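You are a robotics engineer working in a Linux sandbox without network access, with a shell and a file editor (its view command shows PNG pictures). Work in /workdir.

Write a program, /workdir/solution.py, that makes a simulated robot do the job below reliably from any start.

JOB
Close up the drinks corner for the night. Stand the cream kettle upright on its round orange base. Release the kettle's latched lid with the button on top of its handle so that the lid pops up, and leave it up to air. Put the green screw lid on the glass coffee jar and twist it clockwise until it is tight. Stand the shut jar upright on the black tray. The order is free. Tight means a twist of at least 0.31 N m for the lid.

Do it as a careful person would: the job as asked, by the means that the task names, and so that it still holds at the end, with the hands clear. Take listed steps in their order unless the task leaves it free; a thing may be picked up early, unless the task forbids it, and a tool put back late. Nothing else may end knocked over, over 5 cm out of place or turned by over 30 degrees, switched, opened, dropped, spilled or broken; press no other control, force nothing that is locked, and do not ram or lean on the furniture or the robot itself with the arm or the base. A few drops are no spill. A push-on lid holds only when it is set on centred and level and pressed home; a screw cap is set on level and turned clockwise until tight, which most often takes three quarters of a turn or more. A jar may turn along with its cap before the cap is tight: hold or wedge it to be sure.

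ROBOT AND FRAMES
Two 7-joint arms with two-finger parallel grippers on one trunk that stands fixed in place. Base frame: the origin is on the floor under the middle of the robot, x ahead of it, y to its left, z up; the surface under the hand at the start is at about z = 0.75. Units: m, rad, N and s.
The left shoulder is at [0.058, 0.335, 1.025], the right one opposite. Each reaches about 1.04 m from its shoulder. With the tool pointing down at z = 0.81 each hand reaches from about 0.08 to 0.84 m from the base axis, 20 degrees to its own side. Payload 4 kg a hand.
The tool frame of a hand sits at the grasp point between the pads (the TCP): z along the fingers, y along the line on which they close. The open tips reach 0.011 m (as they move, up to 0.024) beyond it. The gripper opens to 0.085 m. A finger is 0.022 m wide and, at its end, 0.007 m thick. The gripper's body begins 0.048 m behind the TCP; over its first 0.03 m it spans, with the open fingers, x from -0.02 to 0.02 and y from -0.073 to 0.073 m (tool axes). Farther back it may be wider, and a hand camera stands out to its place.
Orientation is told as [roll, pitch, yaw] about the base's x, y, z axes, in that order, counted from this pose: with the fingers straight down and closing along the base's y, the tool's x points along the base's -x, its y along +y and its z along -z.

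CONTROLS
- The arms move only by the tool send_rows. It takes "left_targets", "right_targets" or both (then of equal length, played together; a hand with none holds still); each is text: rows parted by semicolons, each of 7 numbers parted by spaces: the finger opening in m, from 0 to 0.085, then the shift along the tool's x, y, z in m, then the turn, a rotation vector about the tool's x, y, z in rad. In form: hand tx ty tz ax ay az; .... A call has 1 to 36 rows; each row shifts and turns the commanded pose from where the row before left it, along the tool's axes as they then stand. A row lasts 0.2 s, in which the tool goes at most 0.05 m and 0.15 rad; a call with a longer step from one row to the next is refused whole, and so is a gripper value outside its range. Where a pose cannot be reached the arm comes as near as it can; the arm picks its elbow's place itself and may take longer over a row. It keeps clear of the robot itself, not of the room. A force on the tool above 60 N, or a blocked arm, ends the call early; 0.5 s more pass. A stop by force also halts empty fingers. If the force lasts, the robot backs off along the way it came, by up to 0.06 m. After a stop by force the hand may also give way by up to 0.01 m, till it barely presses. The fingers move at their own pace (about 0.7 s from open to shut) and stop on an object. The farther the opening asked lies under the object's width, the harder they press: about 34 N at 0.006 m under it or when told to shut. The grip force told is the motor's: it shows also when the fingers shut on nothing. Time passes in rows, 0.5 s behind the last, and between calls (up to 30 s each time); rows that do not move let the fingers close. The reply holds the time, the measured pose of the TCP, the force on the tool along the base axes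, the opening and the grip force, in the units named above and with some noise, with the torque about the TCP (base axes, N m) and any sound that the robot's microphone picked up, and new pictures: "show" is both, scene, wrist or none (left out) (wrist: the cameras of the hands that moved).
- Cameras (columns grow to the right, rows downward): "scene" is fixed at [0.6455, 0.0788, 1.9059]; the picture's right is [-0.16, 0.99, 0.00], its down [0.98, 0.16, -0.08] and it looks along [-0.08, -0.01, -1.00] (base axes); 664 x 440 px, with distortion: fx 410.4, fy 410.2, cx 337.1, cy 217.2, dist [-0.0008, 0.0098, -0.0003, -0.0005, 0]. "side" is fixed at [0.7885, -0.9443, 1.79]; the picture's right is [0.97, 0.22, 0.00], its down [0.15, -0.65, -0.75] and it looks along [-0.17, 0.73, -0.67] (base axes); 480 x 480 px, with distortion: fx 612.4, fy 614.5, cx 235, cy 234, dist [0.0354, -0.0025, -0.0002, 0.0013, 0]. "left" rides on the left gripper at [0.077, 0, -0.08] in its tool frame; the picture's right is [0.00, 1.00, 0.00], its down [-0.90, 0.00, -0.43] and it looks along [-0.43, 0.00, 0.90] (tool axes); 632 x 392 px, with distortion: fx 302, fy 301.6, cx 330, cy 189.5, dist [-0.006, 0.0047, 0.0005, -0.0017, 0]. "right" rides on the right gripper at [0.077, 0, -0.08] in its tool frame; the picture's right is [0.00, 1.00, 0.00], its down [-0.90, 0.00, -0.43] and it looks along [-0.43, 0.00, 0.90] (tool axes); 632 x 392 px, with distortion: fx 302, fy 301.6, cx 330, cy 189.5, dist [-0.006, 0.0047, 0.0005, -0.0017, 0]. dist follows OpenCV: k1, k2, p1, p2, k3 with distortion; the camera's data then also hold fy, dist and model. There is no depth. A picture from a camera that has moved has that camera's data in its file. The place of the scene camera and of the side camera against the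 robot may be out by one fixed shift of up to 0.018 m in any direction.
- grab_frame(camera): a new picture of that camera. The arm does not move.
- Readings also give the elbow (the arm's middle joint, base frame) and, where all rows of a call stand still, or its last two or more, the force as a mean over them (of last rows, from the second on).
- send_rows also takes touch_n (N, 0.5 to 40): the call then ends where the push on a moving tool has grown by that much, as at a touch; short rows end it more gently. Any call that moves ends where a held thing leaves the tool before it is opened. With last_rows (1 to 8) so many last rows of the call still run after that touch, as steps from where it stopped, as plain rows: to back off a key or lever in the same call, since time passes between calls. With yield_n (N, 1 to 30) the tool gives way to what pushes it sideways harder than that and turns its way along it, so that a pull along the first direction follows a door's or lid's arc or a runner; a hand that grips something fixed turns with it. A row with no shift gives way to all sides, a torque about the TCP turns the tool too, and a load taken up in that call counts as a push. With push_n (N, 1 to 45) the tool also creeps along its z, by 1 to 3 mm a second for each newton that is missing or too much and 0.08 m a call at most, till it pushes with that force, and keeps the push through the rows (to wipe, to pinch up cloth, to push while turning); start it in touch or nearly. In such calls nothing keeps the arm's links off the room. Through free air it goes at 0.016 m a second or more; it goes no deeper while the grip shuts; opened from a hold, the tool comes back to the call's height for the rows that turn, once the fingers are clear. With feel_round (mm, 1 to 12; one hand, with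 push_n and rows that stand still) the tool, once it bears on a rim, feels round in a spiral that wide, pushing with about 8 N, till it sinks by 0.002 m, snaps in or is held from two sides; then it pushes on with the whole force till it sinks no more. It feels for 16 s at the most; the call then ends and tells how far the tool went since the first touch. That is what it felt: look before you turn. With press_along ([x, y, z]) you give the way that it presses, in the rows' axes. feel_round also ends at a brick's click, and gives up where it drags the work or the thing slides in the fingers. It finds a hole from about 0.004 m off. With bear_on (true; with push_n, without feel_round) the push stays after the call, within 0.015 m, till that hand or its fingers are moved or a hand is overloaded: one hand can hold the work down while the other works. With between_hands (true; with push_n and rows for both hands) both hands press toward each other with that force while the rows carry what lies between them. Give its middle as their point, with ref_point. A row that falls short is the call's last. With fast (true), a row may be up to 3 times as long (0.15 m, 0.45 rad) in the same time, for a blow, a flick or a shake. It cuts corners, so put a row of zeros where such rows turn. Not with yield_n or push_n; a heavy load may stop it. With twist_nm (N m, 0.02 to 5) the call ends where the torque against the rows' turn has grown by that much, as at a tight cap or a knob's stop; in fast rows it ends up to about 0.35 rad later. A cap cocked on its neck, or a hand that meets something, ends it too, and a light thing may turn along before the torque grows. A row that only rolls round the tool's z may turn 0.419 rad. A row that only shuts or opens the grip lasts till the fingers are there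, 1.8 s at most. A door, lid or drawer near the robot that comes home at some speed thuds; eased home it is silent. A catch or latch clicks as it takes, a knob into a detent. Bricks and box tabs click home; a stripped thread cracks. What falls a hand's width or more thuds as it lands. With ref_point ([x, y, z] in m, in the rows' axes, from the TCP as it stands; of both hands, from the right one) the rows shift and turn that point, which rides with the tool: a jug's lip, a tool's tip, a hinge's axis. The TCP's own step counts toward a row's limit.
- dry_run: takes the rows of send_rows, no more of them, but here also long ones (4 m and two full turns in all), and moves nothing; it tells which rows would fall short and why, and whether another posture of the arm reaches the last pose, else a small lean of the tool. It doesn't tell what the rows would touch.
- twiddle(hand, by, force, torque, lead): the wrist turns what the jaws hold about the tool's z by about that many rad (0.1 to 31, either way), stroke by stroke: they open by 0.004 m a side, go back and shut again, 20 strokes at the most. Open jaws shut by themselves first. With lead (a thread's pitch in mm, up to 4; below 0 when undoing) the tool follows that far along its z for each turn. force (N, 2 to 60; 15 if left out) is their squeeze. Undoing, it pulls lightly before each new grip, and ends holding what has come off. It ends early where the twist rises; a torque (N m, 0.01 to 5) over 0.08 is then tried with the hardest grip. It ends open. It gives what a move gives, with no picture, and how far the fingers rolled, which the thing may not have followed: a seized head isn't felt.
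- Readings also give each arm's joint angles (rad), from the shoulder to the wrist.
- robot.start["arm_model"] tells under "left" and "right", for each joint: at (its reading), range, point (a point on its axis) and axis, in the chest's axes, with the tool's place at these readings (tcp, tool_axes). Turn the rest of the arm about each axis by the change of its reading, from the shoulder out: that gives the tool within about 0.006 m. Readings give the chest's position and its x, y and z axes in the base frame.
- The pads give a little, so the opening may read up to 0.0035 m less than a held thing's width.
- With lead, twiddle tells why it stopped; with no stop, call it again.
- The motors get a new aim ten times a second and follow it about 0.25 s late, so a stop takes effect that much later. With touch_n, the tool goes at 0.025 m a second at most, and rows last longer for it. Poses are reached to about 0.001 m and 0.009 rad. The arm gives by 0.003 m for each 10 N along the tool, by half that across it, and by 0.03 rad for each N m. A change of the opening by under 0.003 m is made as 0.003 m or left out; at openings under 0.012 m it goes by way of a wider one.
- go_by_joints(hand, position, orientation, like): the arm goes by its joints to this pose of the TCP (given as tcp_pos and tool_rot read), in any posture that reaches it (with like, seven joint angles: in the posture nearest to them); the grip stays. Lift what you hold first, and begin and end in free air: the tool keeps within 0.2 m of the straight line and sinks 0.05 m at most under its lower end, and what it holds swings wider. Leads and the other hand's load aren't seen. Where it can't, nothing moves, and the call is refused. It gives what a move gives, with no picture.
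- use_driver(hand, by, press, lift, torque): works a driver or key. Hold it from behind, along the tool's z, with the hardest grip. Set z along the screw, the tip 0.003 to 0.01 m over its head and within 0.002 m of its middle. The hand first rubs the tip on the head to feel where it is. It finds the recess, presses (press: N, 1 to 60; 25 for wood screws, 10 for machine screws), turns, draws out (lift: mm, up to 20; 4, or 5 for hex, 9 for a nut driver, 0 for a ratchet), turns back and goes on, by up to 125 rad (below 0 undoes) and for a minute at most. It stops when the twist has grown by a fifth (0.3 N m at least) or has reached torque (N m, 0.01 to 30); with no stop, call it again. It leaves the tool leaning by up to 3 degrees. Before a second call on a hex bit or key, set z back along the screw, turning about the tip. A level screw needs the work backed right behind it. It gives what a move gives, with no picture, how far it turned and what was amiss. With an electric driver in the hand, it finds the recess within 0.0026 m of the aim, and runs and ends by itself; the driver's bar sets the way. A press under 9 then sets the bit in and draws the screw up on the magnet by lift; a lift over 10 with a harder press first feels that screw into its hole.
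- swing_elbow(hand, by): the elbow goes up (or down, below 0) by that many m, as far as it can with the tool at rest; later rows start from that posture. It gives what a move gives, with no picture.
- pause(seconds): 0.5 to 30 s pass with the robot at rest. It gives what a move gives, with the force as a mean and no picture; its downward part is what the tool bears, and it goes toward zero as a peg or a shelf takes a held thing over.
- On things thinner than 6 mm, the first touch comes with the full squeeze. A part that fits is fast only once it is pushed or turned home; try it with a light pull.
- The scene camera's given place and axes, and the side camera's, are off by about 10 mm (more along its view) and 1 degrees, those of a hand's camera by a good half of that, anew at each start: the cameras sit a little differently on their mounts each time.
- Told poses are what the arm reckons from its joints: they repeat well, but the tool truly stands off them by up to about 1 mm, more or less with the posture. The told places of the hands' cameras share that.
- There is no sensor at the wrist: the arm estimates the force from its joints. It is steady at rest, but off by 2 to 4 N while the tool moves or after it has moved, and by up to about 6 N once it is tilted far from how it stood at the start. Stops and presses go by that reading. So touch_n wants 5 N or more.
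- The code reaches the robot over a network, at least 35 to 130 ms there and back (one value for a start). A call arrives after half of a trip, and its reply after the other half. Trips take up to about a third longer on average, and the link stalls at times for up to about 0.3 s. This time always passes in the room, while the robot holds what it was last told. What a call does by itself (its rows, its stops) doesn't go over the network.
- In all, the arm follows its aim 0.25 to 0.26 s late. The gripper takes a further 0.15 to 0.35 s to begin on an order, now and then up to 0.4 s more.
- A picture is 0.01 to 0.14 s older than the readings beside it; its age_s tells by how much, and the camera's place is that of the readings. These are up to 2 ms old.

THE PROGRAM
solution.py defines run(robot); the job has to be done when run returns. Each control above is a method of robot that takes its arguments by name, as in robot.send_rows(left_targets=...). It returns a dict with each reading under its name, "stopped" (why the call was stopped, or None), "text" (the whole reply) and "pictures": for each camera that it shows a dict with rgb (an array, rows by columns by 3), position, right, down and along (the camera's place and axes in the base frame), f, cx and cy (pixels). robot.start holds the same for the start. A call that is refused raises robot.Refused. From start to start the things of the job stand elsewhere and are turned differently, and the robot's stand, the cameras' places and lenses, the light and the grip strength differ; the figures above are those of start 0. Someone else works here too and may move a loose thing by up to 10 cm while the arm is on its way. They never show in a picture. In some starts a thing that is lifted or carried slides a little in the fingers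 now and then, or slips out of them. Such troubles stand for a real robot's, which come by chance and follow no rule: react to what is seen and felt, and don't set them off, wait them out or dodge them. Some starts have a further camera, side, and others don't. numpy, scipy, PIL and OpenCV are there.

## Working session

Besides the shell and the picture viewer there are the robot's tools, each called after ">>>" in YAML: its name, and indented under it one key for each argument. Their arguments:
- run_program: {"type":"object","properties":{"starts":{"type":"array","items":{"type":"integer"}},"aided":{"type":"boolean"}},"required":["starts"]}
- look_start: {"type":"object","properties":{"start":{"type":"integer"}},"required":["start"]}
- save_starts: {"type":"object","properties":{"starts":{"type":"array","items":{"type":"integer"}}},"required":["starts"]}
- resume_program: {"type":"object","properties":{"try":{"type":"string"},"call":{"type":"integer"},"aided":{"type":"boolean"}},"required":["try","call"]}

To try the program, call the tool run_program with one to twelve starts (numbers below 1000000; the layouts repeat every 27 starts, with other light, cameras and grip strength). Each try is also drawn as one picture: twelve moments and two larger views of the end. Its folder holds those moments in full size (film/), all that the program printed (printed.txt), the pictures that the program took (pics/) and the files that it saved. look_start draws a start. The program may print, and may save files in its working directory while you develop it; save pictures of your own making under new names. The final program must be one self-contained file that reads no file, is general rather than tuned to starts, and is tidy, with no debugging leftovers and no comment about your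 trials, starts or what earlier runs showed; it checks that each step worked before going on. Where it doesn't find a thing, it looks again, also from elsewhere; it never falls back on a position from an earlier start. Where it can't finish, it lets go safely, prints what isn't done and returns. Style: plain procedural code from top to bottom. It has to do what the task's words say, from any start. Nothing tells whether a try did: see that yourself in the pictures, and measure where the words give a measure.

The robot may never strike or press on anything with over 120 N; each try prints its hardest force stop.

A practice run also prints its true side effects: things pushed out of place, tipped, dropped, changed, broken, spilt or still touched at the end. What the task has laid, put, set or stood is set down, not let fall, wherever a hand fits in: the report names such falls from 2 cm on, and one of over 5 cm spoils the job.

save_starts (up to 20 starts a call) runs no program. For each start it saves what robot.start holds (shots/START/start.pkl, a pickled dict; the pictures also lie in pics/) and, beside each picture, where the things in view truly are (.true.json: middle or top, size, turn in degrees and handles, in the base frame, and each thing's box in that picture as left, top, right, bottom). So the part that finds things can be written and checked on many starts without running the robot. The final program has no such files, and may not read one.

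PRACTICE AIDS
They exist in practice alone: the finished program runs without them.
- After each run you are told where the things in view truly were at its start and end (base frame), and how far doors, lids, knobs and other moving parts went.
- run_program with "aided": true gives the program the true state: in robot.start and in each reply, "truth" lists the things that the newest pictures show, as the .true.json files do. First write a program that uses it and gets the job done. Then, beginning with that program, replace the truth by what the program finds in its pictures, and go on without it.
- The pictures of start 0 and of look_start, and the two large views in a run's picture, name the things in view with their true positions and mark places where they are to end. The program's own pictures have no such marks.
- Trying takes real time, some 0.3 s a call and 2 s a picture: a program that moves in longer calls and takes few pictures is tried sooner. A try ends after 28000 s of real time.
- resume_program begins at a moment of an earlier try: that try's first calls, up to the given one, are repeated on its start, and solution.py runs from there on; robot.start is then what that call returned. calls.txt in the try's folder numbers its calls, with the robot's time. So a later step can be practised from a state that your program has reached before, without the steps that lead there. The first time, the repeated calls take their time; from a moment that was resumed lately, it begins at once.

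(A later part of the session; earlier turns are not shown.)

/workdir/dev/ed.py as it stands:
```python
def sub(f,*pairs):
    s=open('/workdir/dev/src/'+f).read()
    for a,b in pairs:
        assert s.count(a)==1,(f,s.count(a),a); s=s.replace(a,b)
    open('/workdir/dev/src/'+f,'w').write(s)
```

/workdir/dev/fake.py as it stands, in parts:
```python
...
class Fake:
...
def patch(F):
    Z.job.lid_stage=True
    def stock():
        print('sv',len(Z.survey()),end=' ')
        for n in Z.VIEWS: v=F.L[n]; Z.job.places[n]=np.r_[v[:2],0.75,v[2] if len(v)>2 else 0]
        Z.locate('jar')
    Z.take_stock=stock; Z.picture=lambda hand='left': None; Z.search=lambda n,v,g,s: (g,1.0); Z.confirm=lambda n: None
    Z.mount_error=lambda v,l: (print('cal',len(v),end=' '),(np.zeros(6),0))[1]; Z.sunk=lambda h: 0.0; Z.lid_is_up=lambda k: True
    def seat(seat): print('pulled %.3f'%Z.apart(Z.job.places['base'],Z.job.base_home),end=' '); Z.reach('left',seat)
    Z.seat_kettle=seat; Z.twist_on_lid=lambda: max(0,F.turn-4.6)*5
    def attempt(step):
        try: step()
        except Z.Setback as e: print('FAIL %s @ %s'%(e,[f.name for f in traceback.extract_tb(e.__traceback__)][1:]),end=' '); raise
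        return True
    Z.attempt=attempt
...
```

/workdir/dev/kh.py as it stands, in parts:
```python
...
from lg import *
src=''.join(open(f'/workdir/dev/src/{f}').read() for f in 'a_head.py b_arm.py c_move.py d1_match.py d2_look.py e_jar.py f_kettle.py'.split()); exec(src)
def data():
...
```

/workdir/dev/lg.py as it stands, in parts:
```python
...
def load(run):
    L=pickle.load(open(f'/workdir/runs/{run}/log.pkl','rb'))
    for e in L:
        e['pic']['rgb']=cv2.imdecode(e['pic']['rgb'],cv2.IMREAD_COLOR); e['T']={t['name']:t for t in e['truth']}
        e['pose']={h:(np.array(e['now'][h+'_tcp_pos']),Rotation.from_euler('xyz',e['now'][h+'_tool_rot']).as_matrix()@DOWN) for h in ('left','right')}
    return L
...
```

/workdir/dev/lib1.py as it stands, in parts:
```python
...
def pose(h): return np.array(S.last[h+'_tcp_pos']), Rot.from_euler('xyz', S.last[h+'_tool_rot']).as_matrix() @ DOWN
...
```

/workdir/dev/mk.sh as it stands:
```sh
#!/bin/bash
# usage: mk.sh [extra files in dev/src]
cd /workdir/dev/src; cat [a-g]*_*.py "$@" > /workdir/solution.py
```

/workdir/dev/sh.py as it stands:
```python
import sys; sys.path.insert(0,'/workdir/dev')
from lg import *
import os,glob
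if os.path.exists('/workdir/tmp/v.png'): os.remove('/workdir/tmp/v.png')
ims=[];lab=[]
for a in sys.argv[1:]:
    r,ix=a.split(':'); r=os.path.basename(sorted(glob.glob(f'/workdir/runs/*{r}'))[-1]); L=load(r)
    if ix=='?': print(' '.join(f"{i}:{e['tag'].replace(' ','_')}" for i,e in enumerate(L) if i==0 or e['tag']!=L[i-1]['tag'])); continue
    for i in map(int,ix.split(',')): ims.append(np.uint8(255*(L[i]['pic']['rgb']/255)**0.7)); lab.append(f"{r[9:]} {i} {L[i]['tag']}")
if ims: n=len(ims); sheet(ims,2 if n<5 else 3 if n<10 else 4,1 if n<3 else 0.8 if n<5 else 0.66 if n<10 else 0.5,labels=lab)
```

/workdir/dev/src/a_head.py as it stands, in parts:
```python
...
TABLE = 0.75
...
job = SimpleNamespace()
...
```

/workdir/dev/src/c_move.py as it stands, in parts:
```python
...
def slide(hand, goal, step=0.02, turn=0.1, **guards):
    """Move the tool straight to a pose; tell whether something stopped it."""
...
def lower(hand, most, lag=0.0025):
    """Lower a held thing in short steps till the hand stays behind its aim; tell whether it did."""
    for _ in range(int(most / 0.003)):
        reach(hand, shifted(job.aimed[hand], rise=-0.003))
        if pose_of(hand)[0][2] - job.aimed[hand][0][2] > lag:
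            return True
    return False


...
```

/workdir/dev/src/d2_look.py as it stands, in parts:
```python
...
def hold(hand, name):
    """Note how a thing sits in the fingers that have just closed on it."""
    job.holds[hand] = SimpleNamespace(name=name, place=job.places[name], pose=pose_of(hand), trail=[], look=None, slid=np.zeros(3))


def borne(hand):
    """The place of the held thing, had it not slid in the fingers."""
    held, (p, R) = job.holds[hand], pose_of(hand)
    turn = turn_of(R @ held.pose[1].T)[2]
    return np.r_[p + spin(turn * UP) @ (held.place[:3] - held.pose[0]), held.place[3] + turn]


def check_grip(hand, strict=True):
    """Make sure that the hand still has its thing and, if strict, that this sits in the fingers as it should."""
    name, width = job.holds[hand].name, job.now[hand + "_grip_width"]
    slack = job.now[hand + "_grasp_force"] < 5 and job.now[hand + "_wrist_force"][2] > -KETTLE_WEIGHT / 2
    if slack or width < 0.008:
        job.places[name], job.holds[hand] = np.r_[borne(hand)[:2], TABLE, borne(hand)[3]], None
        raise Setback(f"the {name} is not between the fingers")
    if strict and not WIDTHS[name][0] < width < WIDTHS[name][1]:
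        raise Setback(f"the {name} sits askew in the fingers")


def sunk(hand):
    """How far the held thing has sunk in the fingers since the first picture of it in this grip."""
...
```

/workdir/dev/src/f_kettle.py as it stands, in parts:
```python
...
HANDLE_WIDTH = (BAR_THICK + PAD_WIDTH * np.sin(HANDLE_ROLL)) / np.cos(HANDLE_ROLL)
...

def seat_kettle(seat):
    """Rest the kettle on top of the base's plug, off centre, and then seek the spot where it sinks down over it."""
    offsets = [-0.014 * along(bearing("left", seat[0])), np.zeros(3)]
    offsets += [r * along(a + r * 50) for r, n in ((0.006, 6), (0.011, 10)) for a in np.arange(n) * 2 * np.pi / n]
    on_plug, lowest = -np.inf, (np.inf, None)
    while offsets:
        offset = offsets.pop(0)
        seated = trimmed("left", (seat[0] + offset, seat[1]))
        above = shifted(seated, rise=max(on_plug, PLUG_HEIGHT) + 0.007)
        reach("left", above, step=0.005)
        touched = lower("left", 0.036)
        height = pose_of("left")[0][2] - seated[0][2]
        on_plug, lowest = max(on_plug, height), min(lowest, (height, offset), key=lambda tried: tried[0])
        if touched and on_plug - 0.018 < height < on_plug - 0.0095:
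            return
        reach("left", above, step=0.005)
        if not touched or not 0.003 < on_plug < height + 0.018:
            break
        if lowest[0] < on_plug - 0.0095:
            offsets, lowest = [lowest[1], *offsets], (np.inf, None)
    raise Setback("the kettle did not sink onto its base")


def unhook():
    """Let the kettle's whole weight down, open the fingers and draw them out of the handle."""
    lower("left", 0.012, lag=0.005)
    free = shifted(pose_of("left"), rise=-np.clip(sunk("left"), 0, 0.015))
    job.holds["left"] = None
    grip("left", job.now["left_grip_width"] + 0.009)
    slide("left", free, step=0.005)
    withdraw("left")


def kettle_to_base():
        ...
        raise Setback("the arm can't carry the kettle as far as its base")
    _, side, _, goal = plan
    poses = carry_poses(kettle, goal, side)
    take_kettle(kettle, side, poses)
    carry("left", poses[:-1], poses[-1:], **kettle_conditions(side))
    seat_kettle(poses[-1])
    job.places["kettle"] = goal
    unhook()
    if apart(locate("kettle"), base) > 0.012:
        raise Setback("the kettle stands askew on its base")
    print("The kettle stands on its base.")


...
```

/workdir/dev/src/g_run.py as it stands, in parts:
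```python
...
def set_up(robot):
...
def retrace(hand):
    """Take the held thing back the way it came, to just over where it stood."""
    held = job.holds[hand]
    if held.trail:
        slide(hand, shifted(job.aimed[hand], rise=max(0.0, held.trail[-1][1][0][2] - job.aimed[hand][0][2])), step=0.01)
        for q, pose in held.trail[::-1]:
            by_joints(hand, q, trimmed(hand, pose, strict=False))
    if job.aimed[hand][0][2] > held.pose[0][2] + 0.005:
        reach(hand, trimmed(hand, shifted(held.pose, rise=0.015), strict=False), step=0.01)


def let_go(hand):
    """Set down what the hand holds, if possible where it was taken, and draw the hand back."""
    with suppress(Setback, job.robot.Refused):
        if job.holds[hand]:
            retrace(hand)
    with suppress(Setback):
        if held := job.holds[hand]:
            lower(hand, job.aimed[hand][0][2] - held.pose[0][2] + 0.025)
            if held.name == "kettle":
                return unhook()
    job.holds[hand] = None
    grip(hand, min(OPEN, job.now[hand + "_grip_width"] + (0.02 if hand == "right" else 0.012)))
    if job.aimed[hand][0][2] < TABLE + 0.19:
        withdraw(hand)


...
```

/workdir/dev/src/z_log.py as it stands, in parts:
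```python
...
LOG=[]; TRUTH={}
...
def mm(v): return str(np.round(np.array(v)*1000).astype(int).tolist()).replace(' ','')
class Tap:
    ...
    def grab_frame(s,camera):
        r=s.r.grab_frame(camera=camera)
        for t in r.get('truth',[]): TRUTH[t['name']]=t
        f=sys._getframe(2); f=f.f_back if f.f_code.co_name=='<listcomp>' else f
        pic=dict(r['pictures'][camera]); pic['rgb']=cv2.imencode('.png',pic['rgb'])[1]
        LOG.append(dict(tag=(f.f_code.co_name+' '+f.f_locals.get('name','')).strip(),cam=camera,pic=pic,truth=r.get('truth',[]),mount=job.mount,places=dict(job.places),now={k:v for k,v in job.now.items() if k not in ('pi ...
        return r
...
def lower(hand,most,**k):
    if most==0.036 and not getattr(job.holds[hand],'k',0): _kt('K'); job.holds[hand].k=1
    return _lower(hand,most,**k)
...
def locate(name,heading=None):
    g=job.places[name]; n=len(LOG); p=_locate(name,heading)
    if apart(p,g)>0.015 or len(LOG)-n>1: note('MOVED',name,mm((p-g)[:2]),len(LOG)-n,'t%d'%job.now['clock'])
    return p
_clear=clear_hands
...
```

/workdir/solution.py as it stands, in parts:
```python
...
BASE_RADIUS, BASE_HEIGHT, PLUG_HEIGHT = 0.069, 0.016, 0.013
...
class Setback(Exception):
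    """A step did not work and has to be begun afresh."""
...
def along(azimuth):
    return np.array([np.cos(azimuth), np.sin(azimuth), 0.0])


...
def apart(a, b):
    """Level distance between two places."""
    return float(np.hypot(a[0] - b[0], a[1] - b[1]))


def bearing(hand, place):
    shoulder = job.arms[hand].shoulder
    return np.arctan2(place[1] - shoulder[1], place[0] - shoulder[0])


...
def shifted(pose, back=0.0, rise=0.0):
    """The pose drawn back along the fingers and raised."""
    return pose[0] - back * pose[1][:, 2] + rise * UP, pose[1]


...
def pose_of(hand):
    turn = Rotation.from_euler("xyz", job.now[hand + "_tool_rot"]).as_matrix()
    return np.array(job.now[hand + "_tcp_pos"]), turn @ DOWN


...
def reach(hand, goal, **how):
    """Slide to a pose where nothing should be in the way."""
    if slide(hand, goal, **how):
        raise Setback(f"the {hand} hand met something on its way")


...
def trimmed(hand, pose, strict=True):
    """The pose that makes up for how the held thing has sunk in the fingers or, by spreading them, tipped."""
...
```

View /workdir/tmp/v.png

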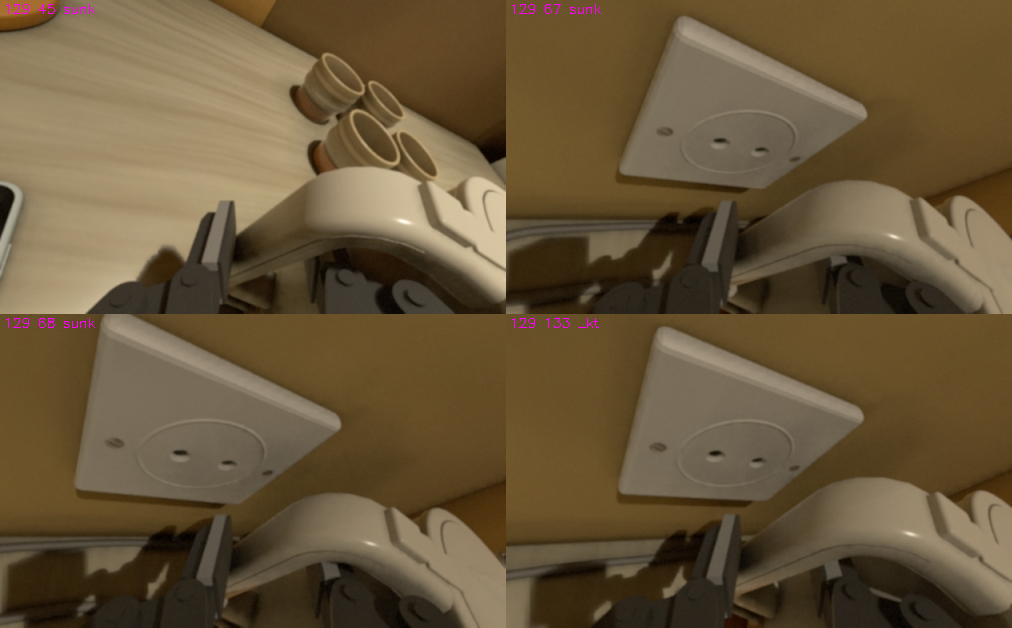

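```bash
cd /workdir; python3 - <<'E'
import sys; sys.path.insert(0,'dev')
from ed import sub
s=open('dev/src/f_kettle.py').read()
a=s.index('def seat_kettle'); b=s.index('def unhook')
s=s[:a]+'''def seat_kettle(seat):
    """Rest the kettle on top of the base's plug, well off centre, and then seek the spot where it sinks down over it."""
    offsets, heights = [-0.028 * along(bearing("left", seat[0])), np.zeros(3)], []
    offsets += [r * along(a + r * 50) for r, n in ((0.006, 6), (0.011, 10)) for a in np.arange(n) * 2 * np.pi / n]
    for offset in offsets:
        seated = trimmed("left", (seat[0] + offset, seat[1]))
        above = shifted(seated, rise=max([PLUG_HEIGHT, *heights]) + 0.008)
        reach("left", above, step=0.005)
        touched = lower("left", 0.036)
        heights.append(pose_of("left")[0][2] - seated[0][2])
        if touched and 0.008 < max(heights) - heights[-1] < 0.018:
            return
        reach("left", above, step=0.005)
        if not touched or not 0.003 < max(heights) < 0.025:
            break
    raise Setback("the kettle did not sink onto its base")


'''+s[b:]
open('dev/src/f_kettle.py','w').write(s)
sub('f_kettle.py',('if apart(locate("kettle"), base) > 0.012:','if apart(locate("kettle"), base) > 0.018:'))
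E
dev/mk.sh z_log.py; python3 -c "import ast;ast.parse(open('solution.py').read())"
```

```text
(no output)
```

>>> run_program:
  starts: [129,126,53,61]
  aided: true

```text
start 129: the program ran to its end; ended at 400 s after 242 calls; force stops 0; side effects: none; picture: runs/033_start129/film.png
truly, at the start (base frame, m): electric kettle middle [0.661, 0.173, 0.824], turned 67.0 degrees; kettle base top [0.912, 0.455, 0.766], turned -90.0 degrees; kettle lid middle [0.655, 0.158, 0.896], turned to 0.0 degrees (shut 0.0, open 80.0); coffee jar middle [0.361, 0.202, 0.804], turned 127.0 degrees; tea tray top [0.432, -0.257, 0.755], turned 102.0 degrees; desk light switch rocker middle [0.18, 0.534, 1.143], turned to 7.0 degrees (shut -7.0, open 7.0); kettle lid button middle [0.683, 0.225, 0.898], slid to -0.0 (shut 0.0, open 0.003); lid middle [0.47, 0.25, 0.763], turned -90.0 degrees; mobile phone middle [0.663, 0.379, 0.755], turned -84.0 degrees
truly, at the end (base frame, m): electric kettle middle [0.9, 0.466, 0.84], turned 150.0 degrees; kettle base top [0.912, 0.455, 0.766], turned -90.0 degrees; kettle lid middle [0.871, 0.482, 0.973], turned to 80.0 degrees (shut 0.0, open 80.0); coffee jar middle [0.433, -0.258, 0.809], turned 122.0 degrees; tea tray top [0.432, -0.257, 0.755], turned 102.0 degrees; lid middle [0.433, -0.258, 0.853], turned 80.0 degrees; teaspoon middle [0.632, -0.628, 0.757], turned -2.0 degrees; tea bag middle [0.597, -0.71, 0.76]; bamboo dish middle [0.66, -0.708, 0.757], turned -89.0 degrees; cleaning cloth middle [0.745, -0.461, 0.755], its own corners [[0.597, -0.412, 0.751], [0.733, -0.595, 0.751], [0.876, -0.52, 0.754], [0.744, -0.342, 0.773]], 66% lying open; leather tray middle [0.432, -0.257, 0.761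], turned 102.0 degrees
truly, parts that move: kettle lid turns from 0 (shut) to 80 (open) degrees: 0 at the start, 0 to 80 on the way, 80 at the end; desk light switch rocker turns from -7 (shut) to 7 (open) degrees: 7 at the start, 7 to 7 on the way, 7 at the end; kettle lid button slides from 0 (shut) to 3 (open) mm: -0 at the start, -0 to 0.5 on the way, -0 at the end; kettle switch turns from 0 (shut) to 14 (open) degrees: -0 at the start, -0 to -0 on the way, 0 at the end; earbud case lid turns from 0 (shut) to 100 (open) degrees: -0 at the start, -0 to -0 on the way, -0 at the end; top desk drawer slides from 0 (shut) to 360 (open) mm: 0 at the start, 0 to 0 on the way, 0 at the end; middle desk drawer slides from 0 (shut) to 360 (open) mm: 0 at the start, 0 to 0 on the way, 0 at the end
sv6 cal6/0.8 turned272 F43/43 The lid is screwed on with 0.64 N m.
The jar stands on the tray.
K w33.3 tilt-0.5 off [20,14,-5] low28 low16 The kettle stands on its base.
The kettle's lid is up.

start 126: the program ran to its end; ended at 524 s after 305 calls; force stops 0; side effects: none; picture: runs/033_start126/film.png
truly, at the start (base frame, m): electric kettle middle [0.66, 0.182, 0.824], turned -162.0 degrees; kettle base top [0.912, 0.405, 0.766], turned -90.0 degrees; kettle lid middle [0.676, 0.187, 0.896], turned to 0.0 degrees (shut 0.0, open 80.0); coffee jar middle [0.379, 0.244, 0.804], turned -172.0 degrees; tea tray top [0.426, -0.125, 0.755], turned -174.0 degrees; desk light switch rocker middle [0.18, 0.485, 1.143], turned to 7.0 degrees (shut -7.0, open 7.0); leather tray middle [0.426, -0.125, 0.761], turned -174.0 degrees; kettle lid button middle [0.607, 0.165, 0.898], slid to -0.0 (shut 0.0, open 0.003); lid middle [0.47, 0.2, 0.763],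 turned -90.0 degrees; kettle switch middle [0.601, 0.163, 0.765], turned to -0.0 degrees (shut 0.0, open 14.0)
truly, at the end (base frame, m): electric kettle middle [0.912, 0.387, 0.84], turned -84.0 degrees; kettle base top [0.912, 0.405, 0.766], turned -90.0 degrees; kettle lid middle [0.915, 0.355, 0.973], turned to 80.0 degrees (shut 0.0, open 80.0); coffee jar middle [0.425, -0.127, 0.809], turned -134.0 degrees; tea tray top [0.426, -0.125, 0.755], turned -174.0 degrees; teaspoon middle [0.632, -0.678, 0.757], turned -2.0 degrees; cleaning cloth middle [0.745, -0.511, 0.755], its own corners [[0.597, -0.462, 0.751], [0.733, -0.645, 0.751], [0.876, -0.57, 0.754], [0.744, -0.392, 0.773]], 66% lying open; tea bag middle [0.597, -0.76, 0.76]; tea bag middle [0.66, -0.758, 0.76]; bamboo dish middle [0.66, -0.758, 0.757], turned -89.0 degrees; mobile phone middle [0.663, 0.329, 0.755], turned -84.0 degrees; lid middle [0.425, -0.127, 0.853], turned 165.0 degrees
truly, parts that move: kettle lid turns from 0 (shut) to 80 (open) degrees: 0 at the start, 0 to 80 on the way, 80 at the end; desk light switch rocker turns from -7 (shut) to 7 (open) degrees: 7 at the start, 7 to 7 on the way, 7 at the end; kettle lid button slides from 0 (shut) to 3 (open) mm: -0 at the start, -0 to 0.6 on the way, -0 at the end; kettle switch turns from 0 (shut) to 14 (open) degrees: -0 at the start, -0 to -0 on the way, 0 at the end; earbud case lid turns from 0 (shut) to 100 (open) degrees: -0 at the start, -0 to -0 on the way, -0 at the end
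sv6 cal7/0.6 feel5 turned272 F33/34 The lid is screwed on with 0.80 N m.
The jar stands on the tray.
turn_kettle Setback: the left hand met something on its way.
  at t361 pic48 ['kettle_to_base', 'take_kettle', 'reach'] stopped in row 5 (left hand): the held thing left the tool; the commanded pose is now the measured one
slid kettle [-1,-1,-20] MOVED kettle [-111,-49] 2 t383 turn_kettle slid kettle [0,2,-6] slid kettle [0,-3,-5] slid kettle [0,-1,-9] K w35.5 tilt-0.2 off [-1,-29,-15] low30 low17 The kettle stands on its base.
The kettle's lid is up.

start 53: the program ran to its end; ended at 511 s after 283 calls; force stops 0; side effects: none; picture: runs/033_start53/film.png
truly, at the start (base frame, m): electric kettle middle [0.652, 0.145, 0.824], turned 85.0 degrees; kettle base top [0.918, 0.216, 0.766], turned 50.0 degrees; kettle lid middle [0.651, 0.129, 0.896], turned to 0.0 degrees (shut 0.0, open 80.0); coffee jar middle [0.336, -0.01, 0.804], turned -163.0 degrees; tea tray top [0.471, -0.23, 0.755], turned 91.0 degrees; desk light switch rocker middle [0.18, 0.484, 1.143], turned to 7.0 degrees (shut -7.0, open 7.0); kettle lid button middle [0.657, 0.201, 0.898], slid to -0.0 (shut 0.0, open 0.003); leather tray middle [0.471, -0.23, 0.761], turned 91.0 degrees; lid middle [0.47, 0.2, 0.763], turned -90.0 degrees
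truly, at the end (base frame, m): electric kettle middle [0.913, 0.233, 0.84], turned 109.0 degrees; kettle base top [0.918, 0.216, 0.766], turned 49.0 degrees; kettle lid middle [0.902, 0.263, 0.973], turned to 80.0 degrees (shut 0.0, open 80.0); coffee jar middle [0.471, -0.232, 0.809], turned -176.0 degrees; tea tray top [0.471, -0.23, 0.755], turned 91.0 degrees; lid middle [0.471, -0.232, 0.854], turned 66.0 degrees; teaspoon middle [0.632, -0.678, 0.757], turned -2.0 degrees; cleaning cloth middle [0.745, -0.511, 0.755], its own corners [[0.597, -0.462, 0.751], [0.733, -0.645, 0.751], [0.876, -0.57, 0.754], [0.744, -0.392, 0.773]], 66% lying open; tea bag middle [0.597, -0.76, 0.76]; tea bag middle [0.66, -0.758, 0.76]; kettle lid button middle [0.895, 0.286, 0.914], slid to -0.0 (shut 0.0, open 0.003); leather tray middle [0.471, -0.23, 0.761], turned 91.0 degrees; bamboo dish middle [0.66, -0.758, 0.757], turned -89.0 degrees; mobile phone middle [0.663, 0.329, 0.755], turned -84.0 degrees
truly, parts that move: kettle lid turns from 0 (shut) to 80 (open) degrees: 0 at the start, 0 to 80 on the way, 80 at the end; desk light switch rocker turns from -7 (shut) to 7 (open) degrees: 7 at the start, 7 to 7 on the way, 7 at the end; kettle lid button slides from 0 (shut) to 3 (open) mm: -0 at the start, -0 to 0.8 on the way, -0 at the end; kettle switch turns from 0 (shut) to 14 (open) degrees: -0 at the start, -0 to -0 on the way, 0 at the end; earbud case lid turns from 0 (shut) to 100 (open) degrees: -0 at the start, -0 to -0 on the way, -0 at the end; top desk drawer slides from 0 (shut) to 360 (open) mm: 0 at the start, 0 to 0 on the way, 0 at the end; middle desk drawer slides from 0 (shut) to 360 (open) mm: 0 at the start, 0 to 0 on the way, 0 at the end
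sv6 cal7/0.7 MOVED tray [4,43] 2 t102 REF REF REF REF feel18 turned291 F21/18 The lid is screwed on with 0.60 N m.
The jar stands on the tray.
sweep_base turn_kettle slid kettle [-3,-6,-19] slid kettle [-1,-1,-17] slid kettle [-2,5,-16] K w35.5 tilt-0.3 off [10,27,-22] low29 low19 slid kettle [-1,2,-17] The kettle stands on its base.
The kettle's lid is up.

start 61: the program ran to its end; ended at 408 s after 258 calls; force stops 0; side effects: none; picture: runs/033_start61/film.png
truly, at the start (base frame, m): electric kettle middle [0.632, 0.165, 0.824], turned 173.0 degrees; kettle base top [0.862, 0.405, 0.766], turned -90.0 degrees; kettle lid middle [0.648, 0.163, 0.896], turned to 0.0 degrees (shut 0.0, open 80.0); coffee jar middle [0.341, 0.309, 0.804], turned -46.0 degrees; tea tray top [0.343, -0.15, 0.755], turned -89.0 degrees; kettle lid button middle [0.576, 0.172, 0.898], slid to -0.0 (shut 0.0, open 0.003); leather tray middle [0.343, -0.15, 0.761], turned -89.0 degrees; desk light switch rocker middle [0.13, 0.484, 1.143], turned to 7.0 degrees (shut -7.0, open 7.0); lid middle [0.42, 0.2, 0.763], turned -90.0 degrees; mobile phone middle [0.613, 0.329, 0.755], turned -84.0 degrees; kettle switch middle [0.57, 0.173, 0.765], turned to -0.0 degrees (shut 0.0, open 14.0); earbud case lid middle [0.732, 0.396, 0.77], turned to -0.0 degrees (shut 0.0, open 100.0); earbud case middle [0.732, 0.396, 0.757], turned -66.0 degrees
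truly, at the end (base frame, m): electric kettle middle [0.848, 0.414, 0.84], turned 155.0 degrees; kettle base top [0.862, 0.405, 0.766], turned -90.0 degrees; kettle lid middle [0.819, 0.428, 0.973], turned to 80.0 degrees (shut 0.0, open 80.0); coffee jar middle [0.344, -0.15, 0.809], turned 5.0 degrees; tea tray top [0.343, -0.15, 0.755], turned -89.0 degrees; teaspoon middle [0.582, -0.678, 0.757], turned -2.0 degrees; cleaning cloth middle [0.695, -0.511, 0.755], its own corners [[0.547, -0.462, 0.751], [0.683, -0.645, 0.751], [0.826, -0.57, 0.754], [0.694, -0.392, 0.773]], 66% lying open; tea bag middle [0.547, -0.76, 0.76]; tea bag middle [0.61, -0.758, 0.76]; bamboo dish middle [0.61, -0.758, 0.757], turned -89.0 degrees; mobile phone middle [0.613, 0.329, 0.755], turned -84.0 degrees; kettle lid button middle [0.797, 0.437, 0.914], slid to -0.0 (shut 0.0, open 0.003)
truly, parts that move: kettle lid turns from 0 (shut) to 80 (open) degrees: 0 at the start, 0 to 80 on the way, 80 at the end; kettle lid button slides from 0 (shut) to 3 (open) mm: -0 at the start, -0 to 0.8 on the way, -0 at the end; desk light switch rocker turns from -7 (shut) to 7 (open) degrees: 7 at the start, 7 to 7 on the way, 7 at the end; kettle switch turns from 0 (shut) to 14 (open) degrees: -0 at the start, -0 to -0 on the way, 0 at the end; earbud case lid turns from 0 (shut) to 100 (open) degrees: -0 at the start, -0 to -0 on the way, -0 at the end
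sv6 cal7/1.2 turned271 F36/36 The lid is screwed on with 0.57 N m.
The jar stands on the tray.
slid kettle [-1,0,-3] K w32.8 tilt-0.5 off [23,12,-6] low24 low15 The kettle stands on its base.
The kettle's lid is up.
```

```bash
cd /workdir; python3 dev/sh.py 033_start126:?; python3 - <<'E'
import sys; sys.path.insert(0,'dev')
from lg import *
L=load('033_start126')
for i in range(41,56):
    e=L[i]; k=e['T'].get('electric kettle'); print(i,e['tag'],round(e['now']['clock']),k and (np.round(k['centre'],3),k['yaw']),np.round(e['pose']['left'][0],3),e['now']['left_grip_width'],e['now']['left_grasp_force'],e['now']['left_wrist_force'])
E
grep -n " 3[5-8][0-9]\.[0-9] s" runs/033_start126/calls.txt | cut -c1-200 | head -40
```

```text
0:survey 6:locate_jar 7:locate_lid 8:calibrate 15:locate_tray 16:locate_lid 17:locate_jar 19:locate_lid 20:confirm_lid 21:sunk 25:glance_tray 26:sunk 39:locate_jar 40:locate_tray 41:locate_kettle 42:locate_base 43:confirm_kettle 44:locate_kettle 45:locate_base 46:confirm_kettle 47:sunk 48:attempt 49:sunk 50:locate_kettle 52:locate_base 53:confirm_kettle 54:locate_kettle 55:locate_base 56:confirm_kettle 57:sunk 70:_kt 71:sunk 73:locate_kettle 75:confirm_kettle 76:locate_kettle
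41 locate kettle 303 (array([0.66 , 0.182, 0.824]), -162.0) [0.627 0.19  1.068] 0.0752 0.0 [-1.0, -1.5, -0.1]
42 locate base 306 (array([0.66 , 0.182, 0.824]), -162.0) [0.837 0.354 0.952] 0.0752 0.2 [-0.5, 1.1, 0.4]
43 confirm kettle 313 (array([0.66 , 0.182, 0.824]), -162.0) [0.556 0.147 0.963] 0.05 0.0 [0.2, 1.1, 0.4]
44 locate kettle 334 (array([0.664, 0.175, 0.824]), -143.0) [0.625 0.192 1.069] 0.05 0.1 [-0.6, 0.5, -0.3]
45 locate base 337 (array([0.664, 0.175, 0.824]), -143.0) [0.819 0.4   0.952] 0.05 0.1 [0.4, -0.9, 0.0]
46 confirm kettle 347 (array([0.664, 0.175, 0.824]), -143.0) [0.559 0.182 0.948] 0.0847 0.0 [0.8, -0.9, -0.6]
47 sunk 360 (array([0.668, 0.171, 0.824]), -143.0) [0.598 0.132 0.832] 0.0329 3.1 [1.9, 0.2, -0.1]
48 attempt 361 (array([0.668, 0.169, 0.824]), -142.0) [0.598 0.132 0.855] 0.0319 16.8 [-0.5, -1.1, 0.1]
49 sunk 361 (array([0.668, 0.169, 0.824]), -142.0) [0.598 0.132 0.855] 0.0319 16.8 [-0.5, -1.1, 0.1]
50 locate kettle 382 (array([0.556, 0.124, 0.824]), -131.0) [0.626 0.19  1.068] 0.0435 0.1 [0.4, 1.8, 0.8]
51 locate kettle 384 (array([0.556, 0.124, 0.824]), -131.0) [0.515 0.145 1.069] 0.0435 0.1 [0.3, 1.2, 0.0]
52 locate base 386 (array([0.556, 0.124, 0.824]), -131.0) [0.819 0.401 0.952] 0.0435 0.0 [-1.1, -0.6, -0.4]
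53 confirm kettle 396 (array([0.556, 0.124, 0.824]), -131.0) [0.485 0.041 0.963] 0.0503 0.0 [0.6, 0.7, 0.1]
54 locate kettle 422 (array([0.568, 0.12 , 0.824]), -92.0) [0.516 0.146 1.069] 0.05 0.1 [-1.1, -0.2, -0.2]
55 locate base 425 (array([0.568, 0.12 , 0.824]), -92.0) [0.819 0.399 0.953] 0.05 0.1 [-1.0, 0.2, -0.8]
190:190 351.8 s send_rows
191:191 352.9 s send_rows
192:192 355.5 s send_rows
193:193 357.8 s send_rows
194:194 359.5 s send_rows
195:195 359.6 s grab_frame
196:196 361.4 s send_rows
197:197 361.5 s grab_frame
198:198 361.6 s grab_frame
199:199 363.5 s send_rows
200:200 365.5 s send_rows
201:201 367.6 s send_rows
202:202 369.2 s send_rows
203:203 370.8 s send_rows
204:204 372.5 s send_rows
205:205 373.4 s go_by_joints
206:206 377.4 s go_by_joints
207:207 381.7 s go_by_joints
208:208 381.8 s grab_frame
209:209 383.6 s go_by_joints
210:210 383.6 s grab_frame
211:211 386.1 s go_by_joints
212:212 386.2 s grab_frame
213:213 388.9 s send_rows
```

```bash
cd /workdir; ls runs/033_start126/film runs/033_start126/pics | head -30; python3 dev/sh.py 033_start126:47,48,49,50
```

```text
runs/033_start126/film:
00_0s.png
01_27s.png
02_58s.png
03_87s.png
04_120s.png
05_151s.png
06_202s.png
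07_238s.png
08_296s.png
09_362s.png
10_425s.png
11_524s.png

runs/033_start126/pics:
000_left.json
000_left.png
000_right.json
000_right.png
000_scene.json
000_scene.png
000_side.json
000_side.png
007_left.json
007_left.png
013_left.json
013_left.png
016_left.json
016_left.png
019_left.json
```

View /workdir/tmp/v.png

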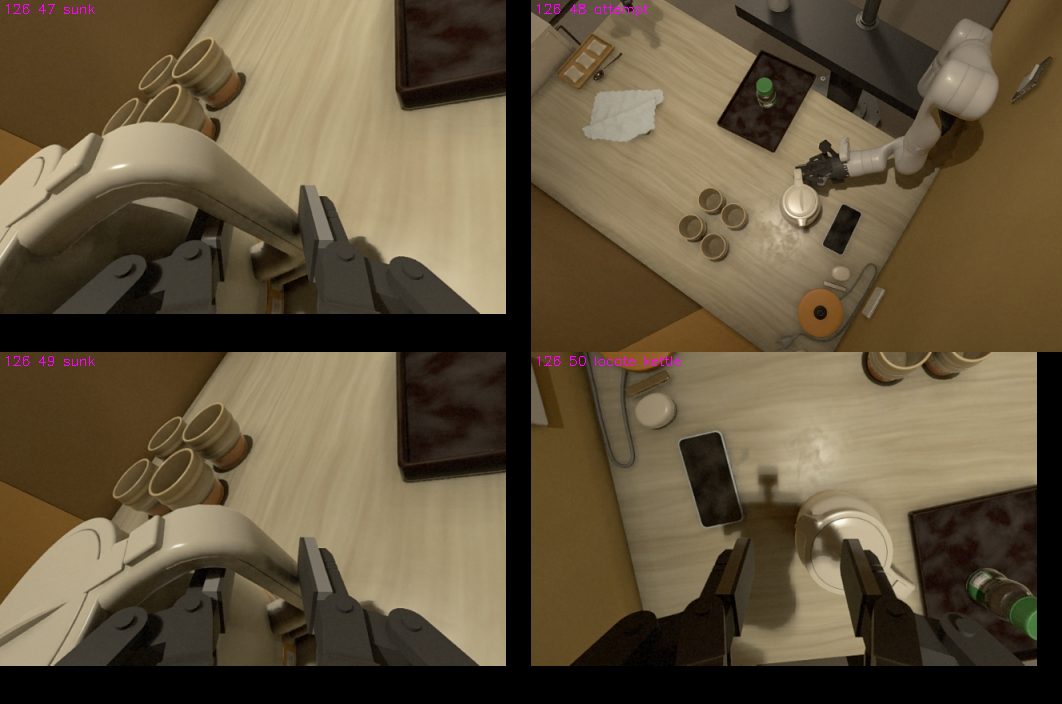

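```bash
cd /workdir; python3 - <<'E'
import sys; sys.path.insert(0,'dev')
from lg import *
L=load('033_start126'); e=L[47]
open('dev/src/z_exp.py','w').write(f'''
def run(robot):
    robot=Tap(robot); set_up(robot)
    job.opening['left']=HANDLE_WIDTH-0.0025; job.mount=np.array({np.round(e['mount'],5).tolist()}); job.places={{k:np.array(v) for k,v in { {k:np.round(v,4).tolist() for k,v in e['places'].items()} }.items()}}; job.capped=True
    hold('left','kettle'); h=job.holds['left']; h.pose=(np.array({e['pose']['left'][0].tolist()}),np.array({e['pose']['left'][1].tolist()})); h.look=np.zeros(3)
    global send,by_joints
    def show(tag):
        r=robot.grab_frame(camera='scene'); k=TRUTH['electric kettle']
        print(tag,round(job.now['clock']),mm(pose_of('left')[0]),'w',job.now['left_grip_width'],job.now['left_grasp_force'],job.now['left_wrist_force'],mm(k['centre']),k['yaw'],job.now['stopped'])
    s0,b0=send,by_joints
    def send(*a,**k):
        r=s0(*a,**k); show(sys._getframe(2).f_code.co_name+'/'+sys._getframe(3).f_code.co_name); return r
    def by_joints(*a,**k):
        b0(*a,**k); show('joints')
    try: _clear(); locate('kettle')
    finally: pickle.dump(LOG,open('log.pkl','wb'))
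''')
E
dev/mk.sh z_log.py z_exp.py
```

```text
(no output)
```

>>> resume_program:
  try: "033_start126"
  call: 197
  aided: true

```text
start 126: the program ran to its end; ended at 383 s after 24 calls; force stops 0; side effects: none; picture: runs/034_start126/film.png
truly, at the start (base frame, m): electric kettle middle [0.66, 0.182, 0.824], turned -162.0 degrees; kettle base top [0.912, 0.405, 0.766], turned -90.0 degrees; kettle lid middle [0.676, 0.187, 0.896], turned to 0.0 degrees (shut 0.0, open 80.0); coffee jar middle [0.379, 0.244, 0.804], turned -172.0 degrees; tea tray top [0.426, -0.125, 0.755], turned -174.0 degrees; desk light switch rocker middle [0.18, 0.485, 1.143], turned to 7.0 degrees (shut -7.0, open 7.0); leather tray middle [0.426, -0.125, 0.761], turned -174.0 degrees; kettle lid button middle [0.607, 0.165, 0.898], slid to -0.0 (shut 0.0, open 0.003); lid middle [0.47, 0.2, 0.763], turned -90.0 degrees; kettle switch middle [0.601, 0.163, 0.765], turned to -0.0 degrees (shut 0.0, open 14.0)
truly, at the end (base frame, m): electric kettle middle [0.671, 0.167, 0.824], turned -143.0 degrees; kettle base top [0.912, 0.405, 0.766], turned -90.0 degrees; kettle lid middle [0.684, 0.177, 0.896], turned to 0.0 degrees (shut 0.0, open 80.0); coffee jar middle [0.425, -0.127, 0.809], turned -134.0 degrees; tea tray top [0.426, -0.125, 0.755], turned -174.0 degrees; kettle lid button middle [0.626, 0.134, 0.898], slid to -0.0 (shut 0.0, open 0.003); kettle switch middle [0.622, 0.13, 0.765], turned to 0.0 degrees (shut 0.0, open 14.0); mobile phone middle [0.663, 0.329, 0.755], turned -84.0 degrees; stoneware cup middle [0.819, 0.025, 0.785], turned 44.0 degrees; teaspoon middle [0.632, -0.678, 0.757], turned -2.0 degrees; earbud case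 lid middle [0.782, 0.396, 0.77], turned to -0.0 degrees (shut 0.0, open 100.0); earbud case middle [0.782, 0.396, 0.757], turned -66.0 degrees; cleaning cloth middle [0.745, -0.511, 0.755], its own corners [[0.597, -0.462, 0.751], [0.733, -0.645, 0.751], [0.876, -0.57, 0.754], [0.744, -0.392, 0.773]], 66% lying open; tea bag middle [0.597, -0.76, 0.76]; lipstick middle [0.824, 0.403, 0.755], turned -74.0 degrees; stoneware cup middle [0.818, -0.063, 0.785], turned 111.0 degrees
truly, parts that move: kettle lid turns from 0 (shut) to 80 (open) degrees: 0 at the start, 0 to 0 on the way, 0 at the end; desk light switch rocker turns from -7 (shut) to 7 (open) degrees: 7 at the start, 7 to 7 on the way, 7 at the end; kettle lid button slides from 0 (shut) to 3 (open) mm: -0 at the start, -0 to -0 on the way, -0 at the end; kettle switch turns from 0 (shut) to 14 (open) degrees: -0 at the start, -0 to -0 on the way, 0 at the end; earbud case lid turns from 0 (shut) to 100 (open) degrees: -0 at the start, -0 to -0 on the way, -0 at the end; middle desk drawer slides from 0 (shut) to 360 (open) mm: 0 at the start, 0 to 0 on the way, 0 at the end
slid kettle [-5,-4,-17] slide/reach 363 [597,130,860] w 0.0333 15.1 [0.4, -0.8, 0.1] [668,165,824] -143.0 stopped in row 1 (left hand): the held thing left the tool; the commanded pose is now the measured one
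slide/reach 364 [597,131,859] w 0.0325 17.5 [-0.4, -1.7, 1.2] [668,166,824] -143.0 None
low10 slide/reach 366 [597,131,855] w 0.0279 20.2 [-0.5, -1.1, 1.8] [671,167,824] -143.0 None
slide/reach 367 [599,132,853] w 0.0315 1.1 [2.4, 1.1, 1.2] [671,167,824] -143.0 stopped in row 1 (left hand): the held thing left the tool; the commanded pose is now the measured one
let_go/clear_hands 369 [599,132,853] w 0.0435 0.1 [0.6, 0.1, 0.5] [671,167,824] -143.0 None
slide/withdraw 370 [559,184,879] w 0.0435 0.1 [0.6, -0.4, 0.2] [671,167,824] -143.0 None
slide/withdraw 372 [559,183,950] w 0.0435 0.1 [0.7, -0.1, -0.5] [671,167,824] -143.0 None
let_go/clear_hands 374 [559,183,950] w 0.0435 0.0 [0.7, -0.1, -0.7] [671,167,824] -143.0 None
joints 375 [559,183,950] w 0.0435 0.0 [0.8, 0.0, -0.7] [671,167,824] -143.0 None
joints 379 [749,308,979] w 0.0435 0.1 [-1.8, 0.7, -0.8] [671,167,824] -143.0 None
joints 383 [626,191,1069] w 0.0435 0.1 [0.4, 1.4, -0.6] [671,167,824] -143.0 None
MOVED kettle [7,-8] 3 t383
```

```bash
cd /workdir; python3 - <<'E'
import sys; sys.path.insert(0,'dev')
from ed import sub
sub('c_move.py',('        reach(hand, shifted(job.aimed[hand], rise=-0.003))','        slide(hand, shifted(job.aimed[hand], rise=-0.003))'))
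sub('f_kettle.py',('0.008 < max(heights) - heights[-1]','0.007 < max(heights) - heights[-1]'),('np.clip(sunk("left"), 0, 0.015)','np.clip(sunk("left"), 0, 0.02)'))
sub('d2_look.py',('''        job.places[name], job.holds[hand] = np.r_[borne(hand)[:2], TABLE, borne(hand)[3]], None
''','''        job.places[name] = np.r_[borne(hand)[:2], TABLE, borne(hand)[3]]
        if name != "kettle":        # a finger stays in the kettle's handle, even with the grip lost
            job.holds[hand] = None
'''))
sub('g_run.py',('''    if job.aimed[hand][0][2] > held.pose[0][2] + 0.005:
        reach(hand, trimmed(hand, shifted(held.pose, rise=0.015), strict=False), step=0.01)
''','''    over = trimmed(hand, shifted(held.pose, rise=0.015), strict=False)
    if over[0][2] < job.aimed[hand][0][2]:
        reach(hand, over, step=0.01)
'''),('''    with suppress(Setback):
        if held := job.holds[hand]:
            lower(hand, job.aimed[hand][0][2] - held.pose[0][2] + 0.025)
            if held.name == "kettle":
                return unhook()
''','''    if held := job.holds[hand]:
        lower(hand, job.aimed[hand][0][2] - held.pose[0][2] + 0.025)
        if held.name == "kettle":
            return unhook()
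'''))
s=open('dev/fake.py').read()
s=s.replace("Z.lid_is_up=lambda k: True","Z.lid_is_up=lambda k: True; Z.cord_on=lambda b: None; Z.lower=lambda *a,**k: True; Z.check_grip=lambda *a: None; Z.trimmed=lambda h,p,strict=True: p")
open('dev/fake.py','w').write(s)
E
dev/mk.sh; (timeout 570 python3 dev/fake.py 0,1,2,3,4,5,6,7,8,9,10,11,12,13 > tmp/f1.txt 2>&1 & timeout 570 python3 dev/fake.py 14,15,16,17,18,19,20,21,22,23,24,25,26 > tmp/f2.txt 2>&1; wait); cut -c1-170 tmp/f1.txt tmp/f2.txt
```

```text
0 253s 124 calls cpu 4 sv 6 cal 7 pulled 0.000 
1 238s 119 calls cpu 3 sv 6 cal 7 pulled 0.000 
2 245s 124 calls cpu 3 sv 6 cal 6 pull_base pulled 0.025 
3 288s 143 calls cpu 3 sv 6 cal 7 turn_kettle pulled 0.000 
4 288s 147 calls cpu 3 sv 6 cal 7 turn_kettle pulled 0.000 
5 301s 155 calls cpu 3 sv 6 cal 7 turn_kettle pulled 0.000 
6 263s 140 calls cpu 4 sv 6 cal 6 turn_kettle pulled 0.000 
7 257s 133 calls cpu 3 sv 6 cal 7 pulled 0.000 
8 270s 146 calls cpu 3 sv 6 cal 7 turn_kettle pulled 0.000 
9 261s 131 calls cpu 3 sv 6 cal 7 pulled 0.000 
10 238s 112 calls cpu 2 sv 6 cal 7 pulled 0.000 
11 305s 149 calls cpu 3 sv 6 cal 6 turn_kettle pulled 0.000 
12 227s 116 calls cpu 2 sv 6 cal 7 pulled 0.000 
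13 274s 127 calls cpu 3 sv 6 cal 6 pulled 0.000 
14 219s 116 calls cpu 3 sv 6 cal 6 pulled 0.000 
15 245s 126 calls cpu 3 sv 6 cal 7 pulled 0.000 
16 250s 125 calls cpu 2 sv 6 cal 7 pulled 0.000 
17 317s 159 calls cpu 3 sv 6 cal 7 turn_kettle pulled 0.000 
18 273s 146 calls cpu 4 sv 6 cal 7 turn_kettle pulled 0.000 
19 237s 119 calls cpu 4 sv 6 cal 7 pulled 0.000 
20 278s 137 calls cpu 3 sv 6 cal 7 turn_kettle pulled 0.000 
21 265s 139 calls cpu 3 sv 6 cal 6 pulled 0.000 
22 247s 123 calls cpu 3 sv 6 cal 6 pulled 0.000 
23 257s 133 calls cpu 4 sv 6 cal 7 turn_kettle pulled 0.000 
24 283s 153 calls cpu 3 sv 6 cal 7 turn_kettle pull_base pulled 0.035 
25 215s 110 calls cpu 2 sv 6 cal 7 pulled 0.000 
26 293s 143 calls cpu 3 sv 6 cal 7 turn_kettle pulled 0.000 
```

```bash
cd /workdir; dev/mk.sh z_log.py
```

```text
(no output)
```

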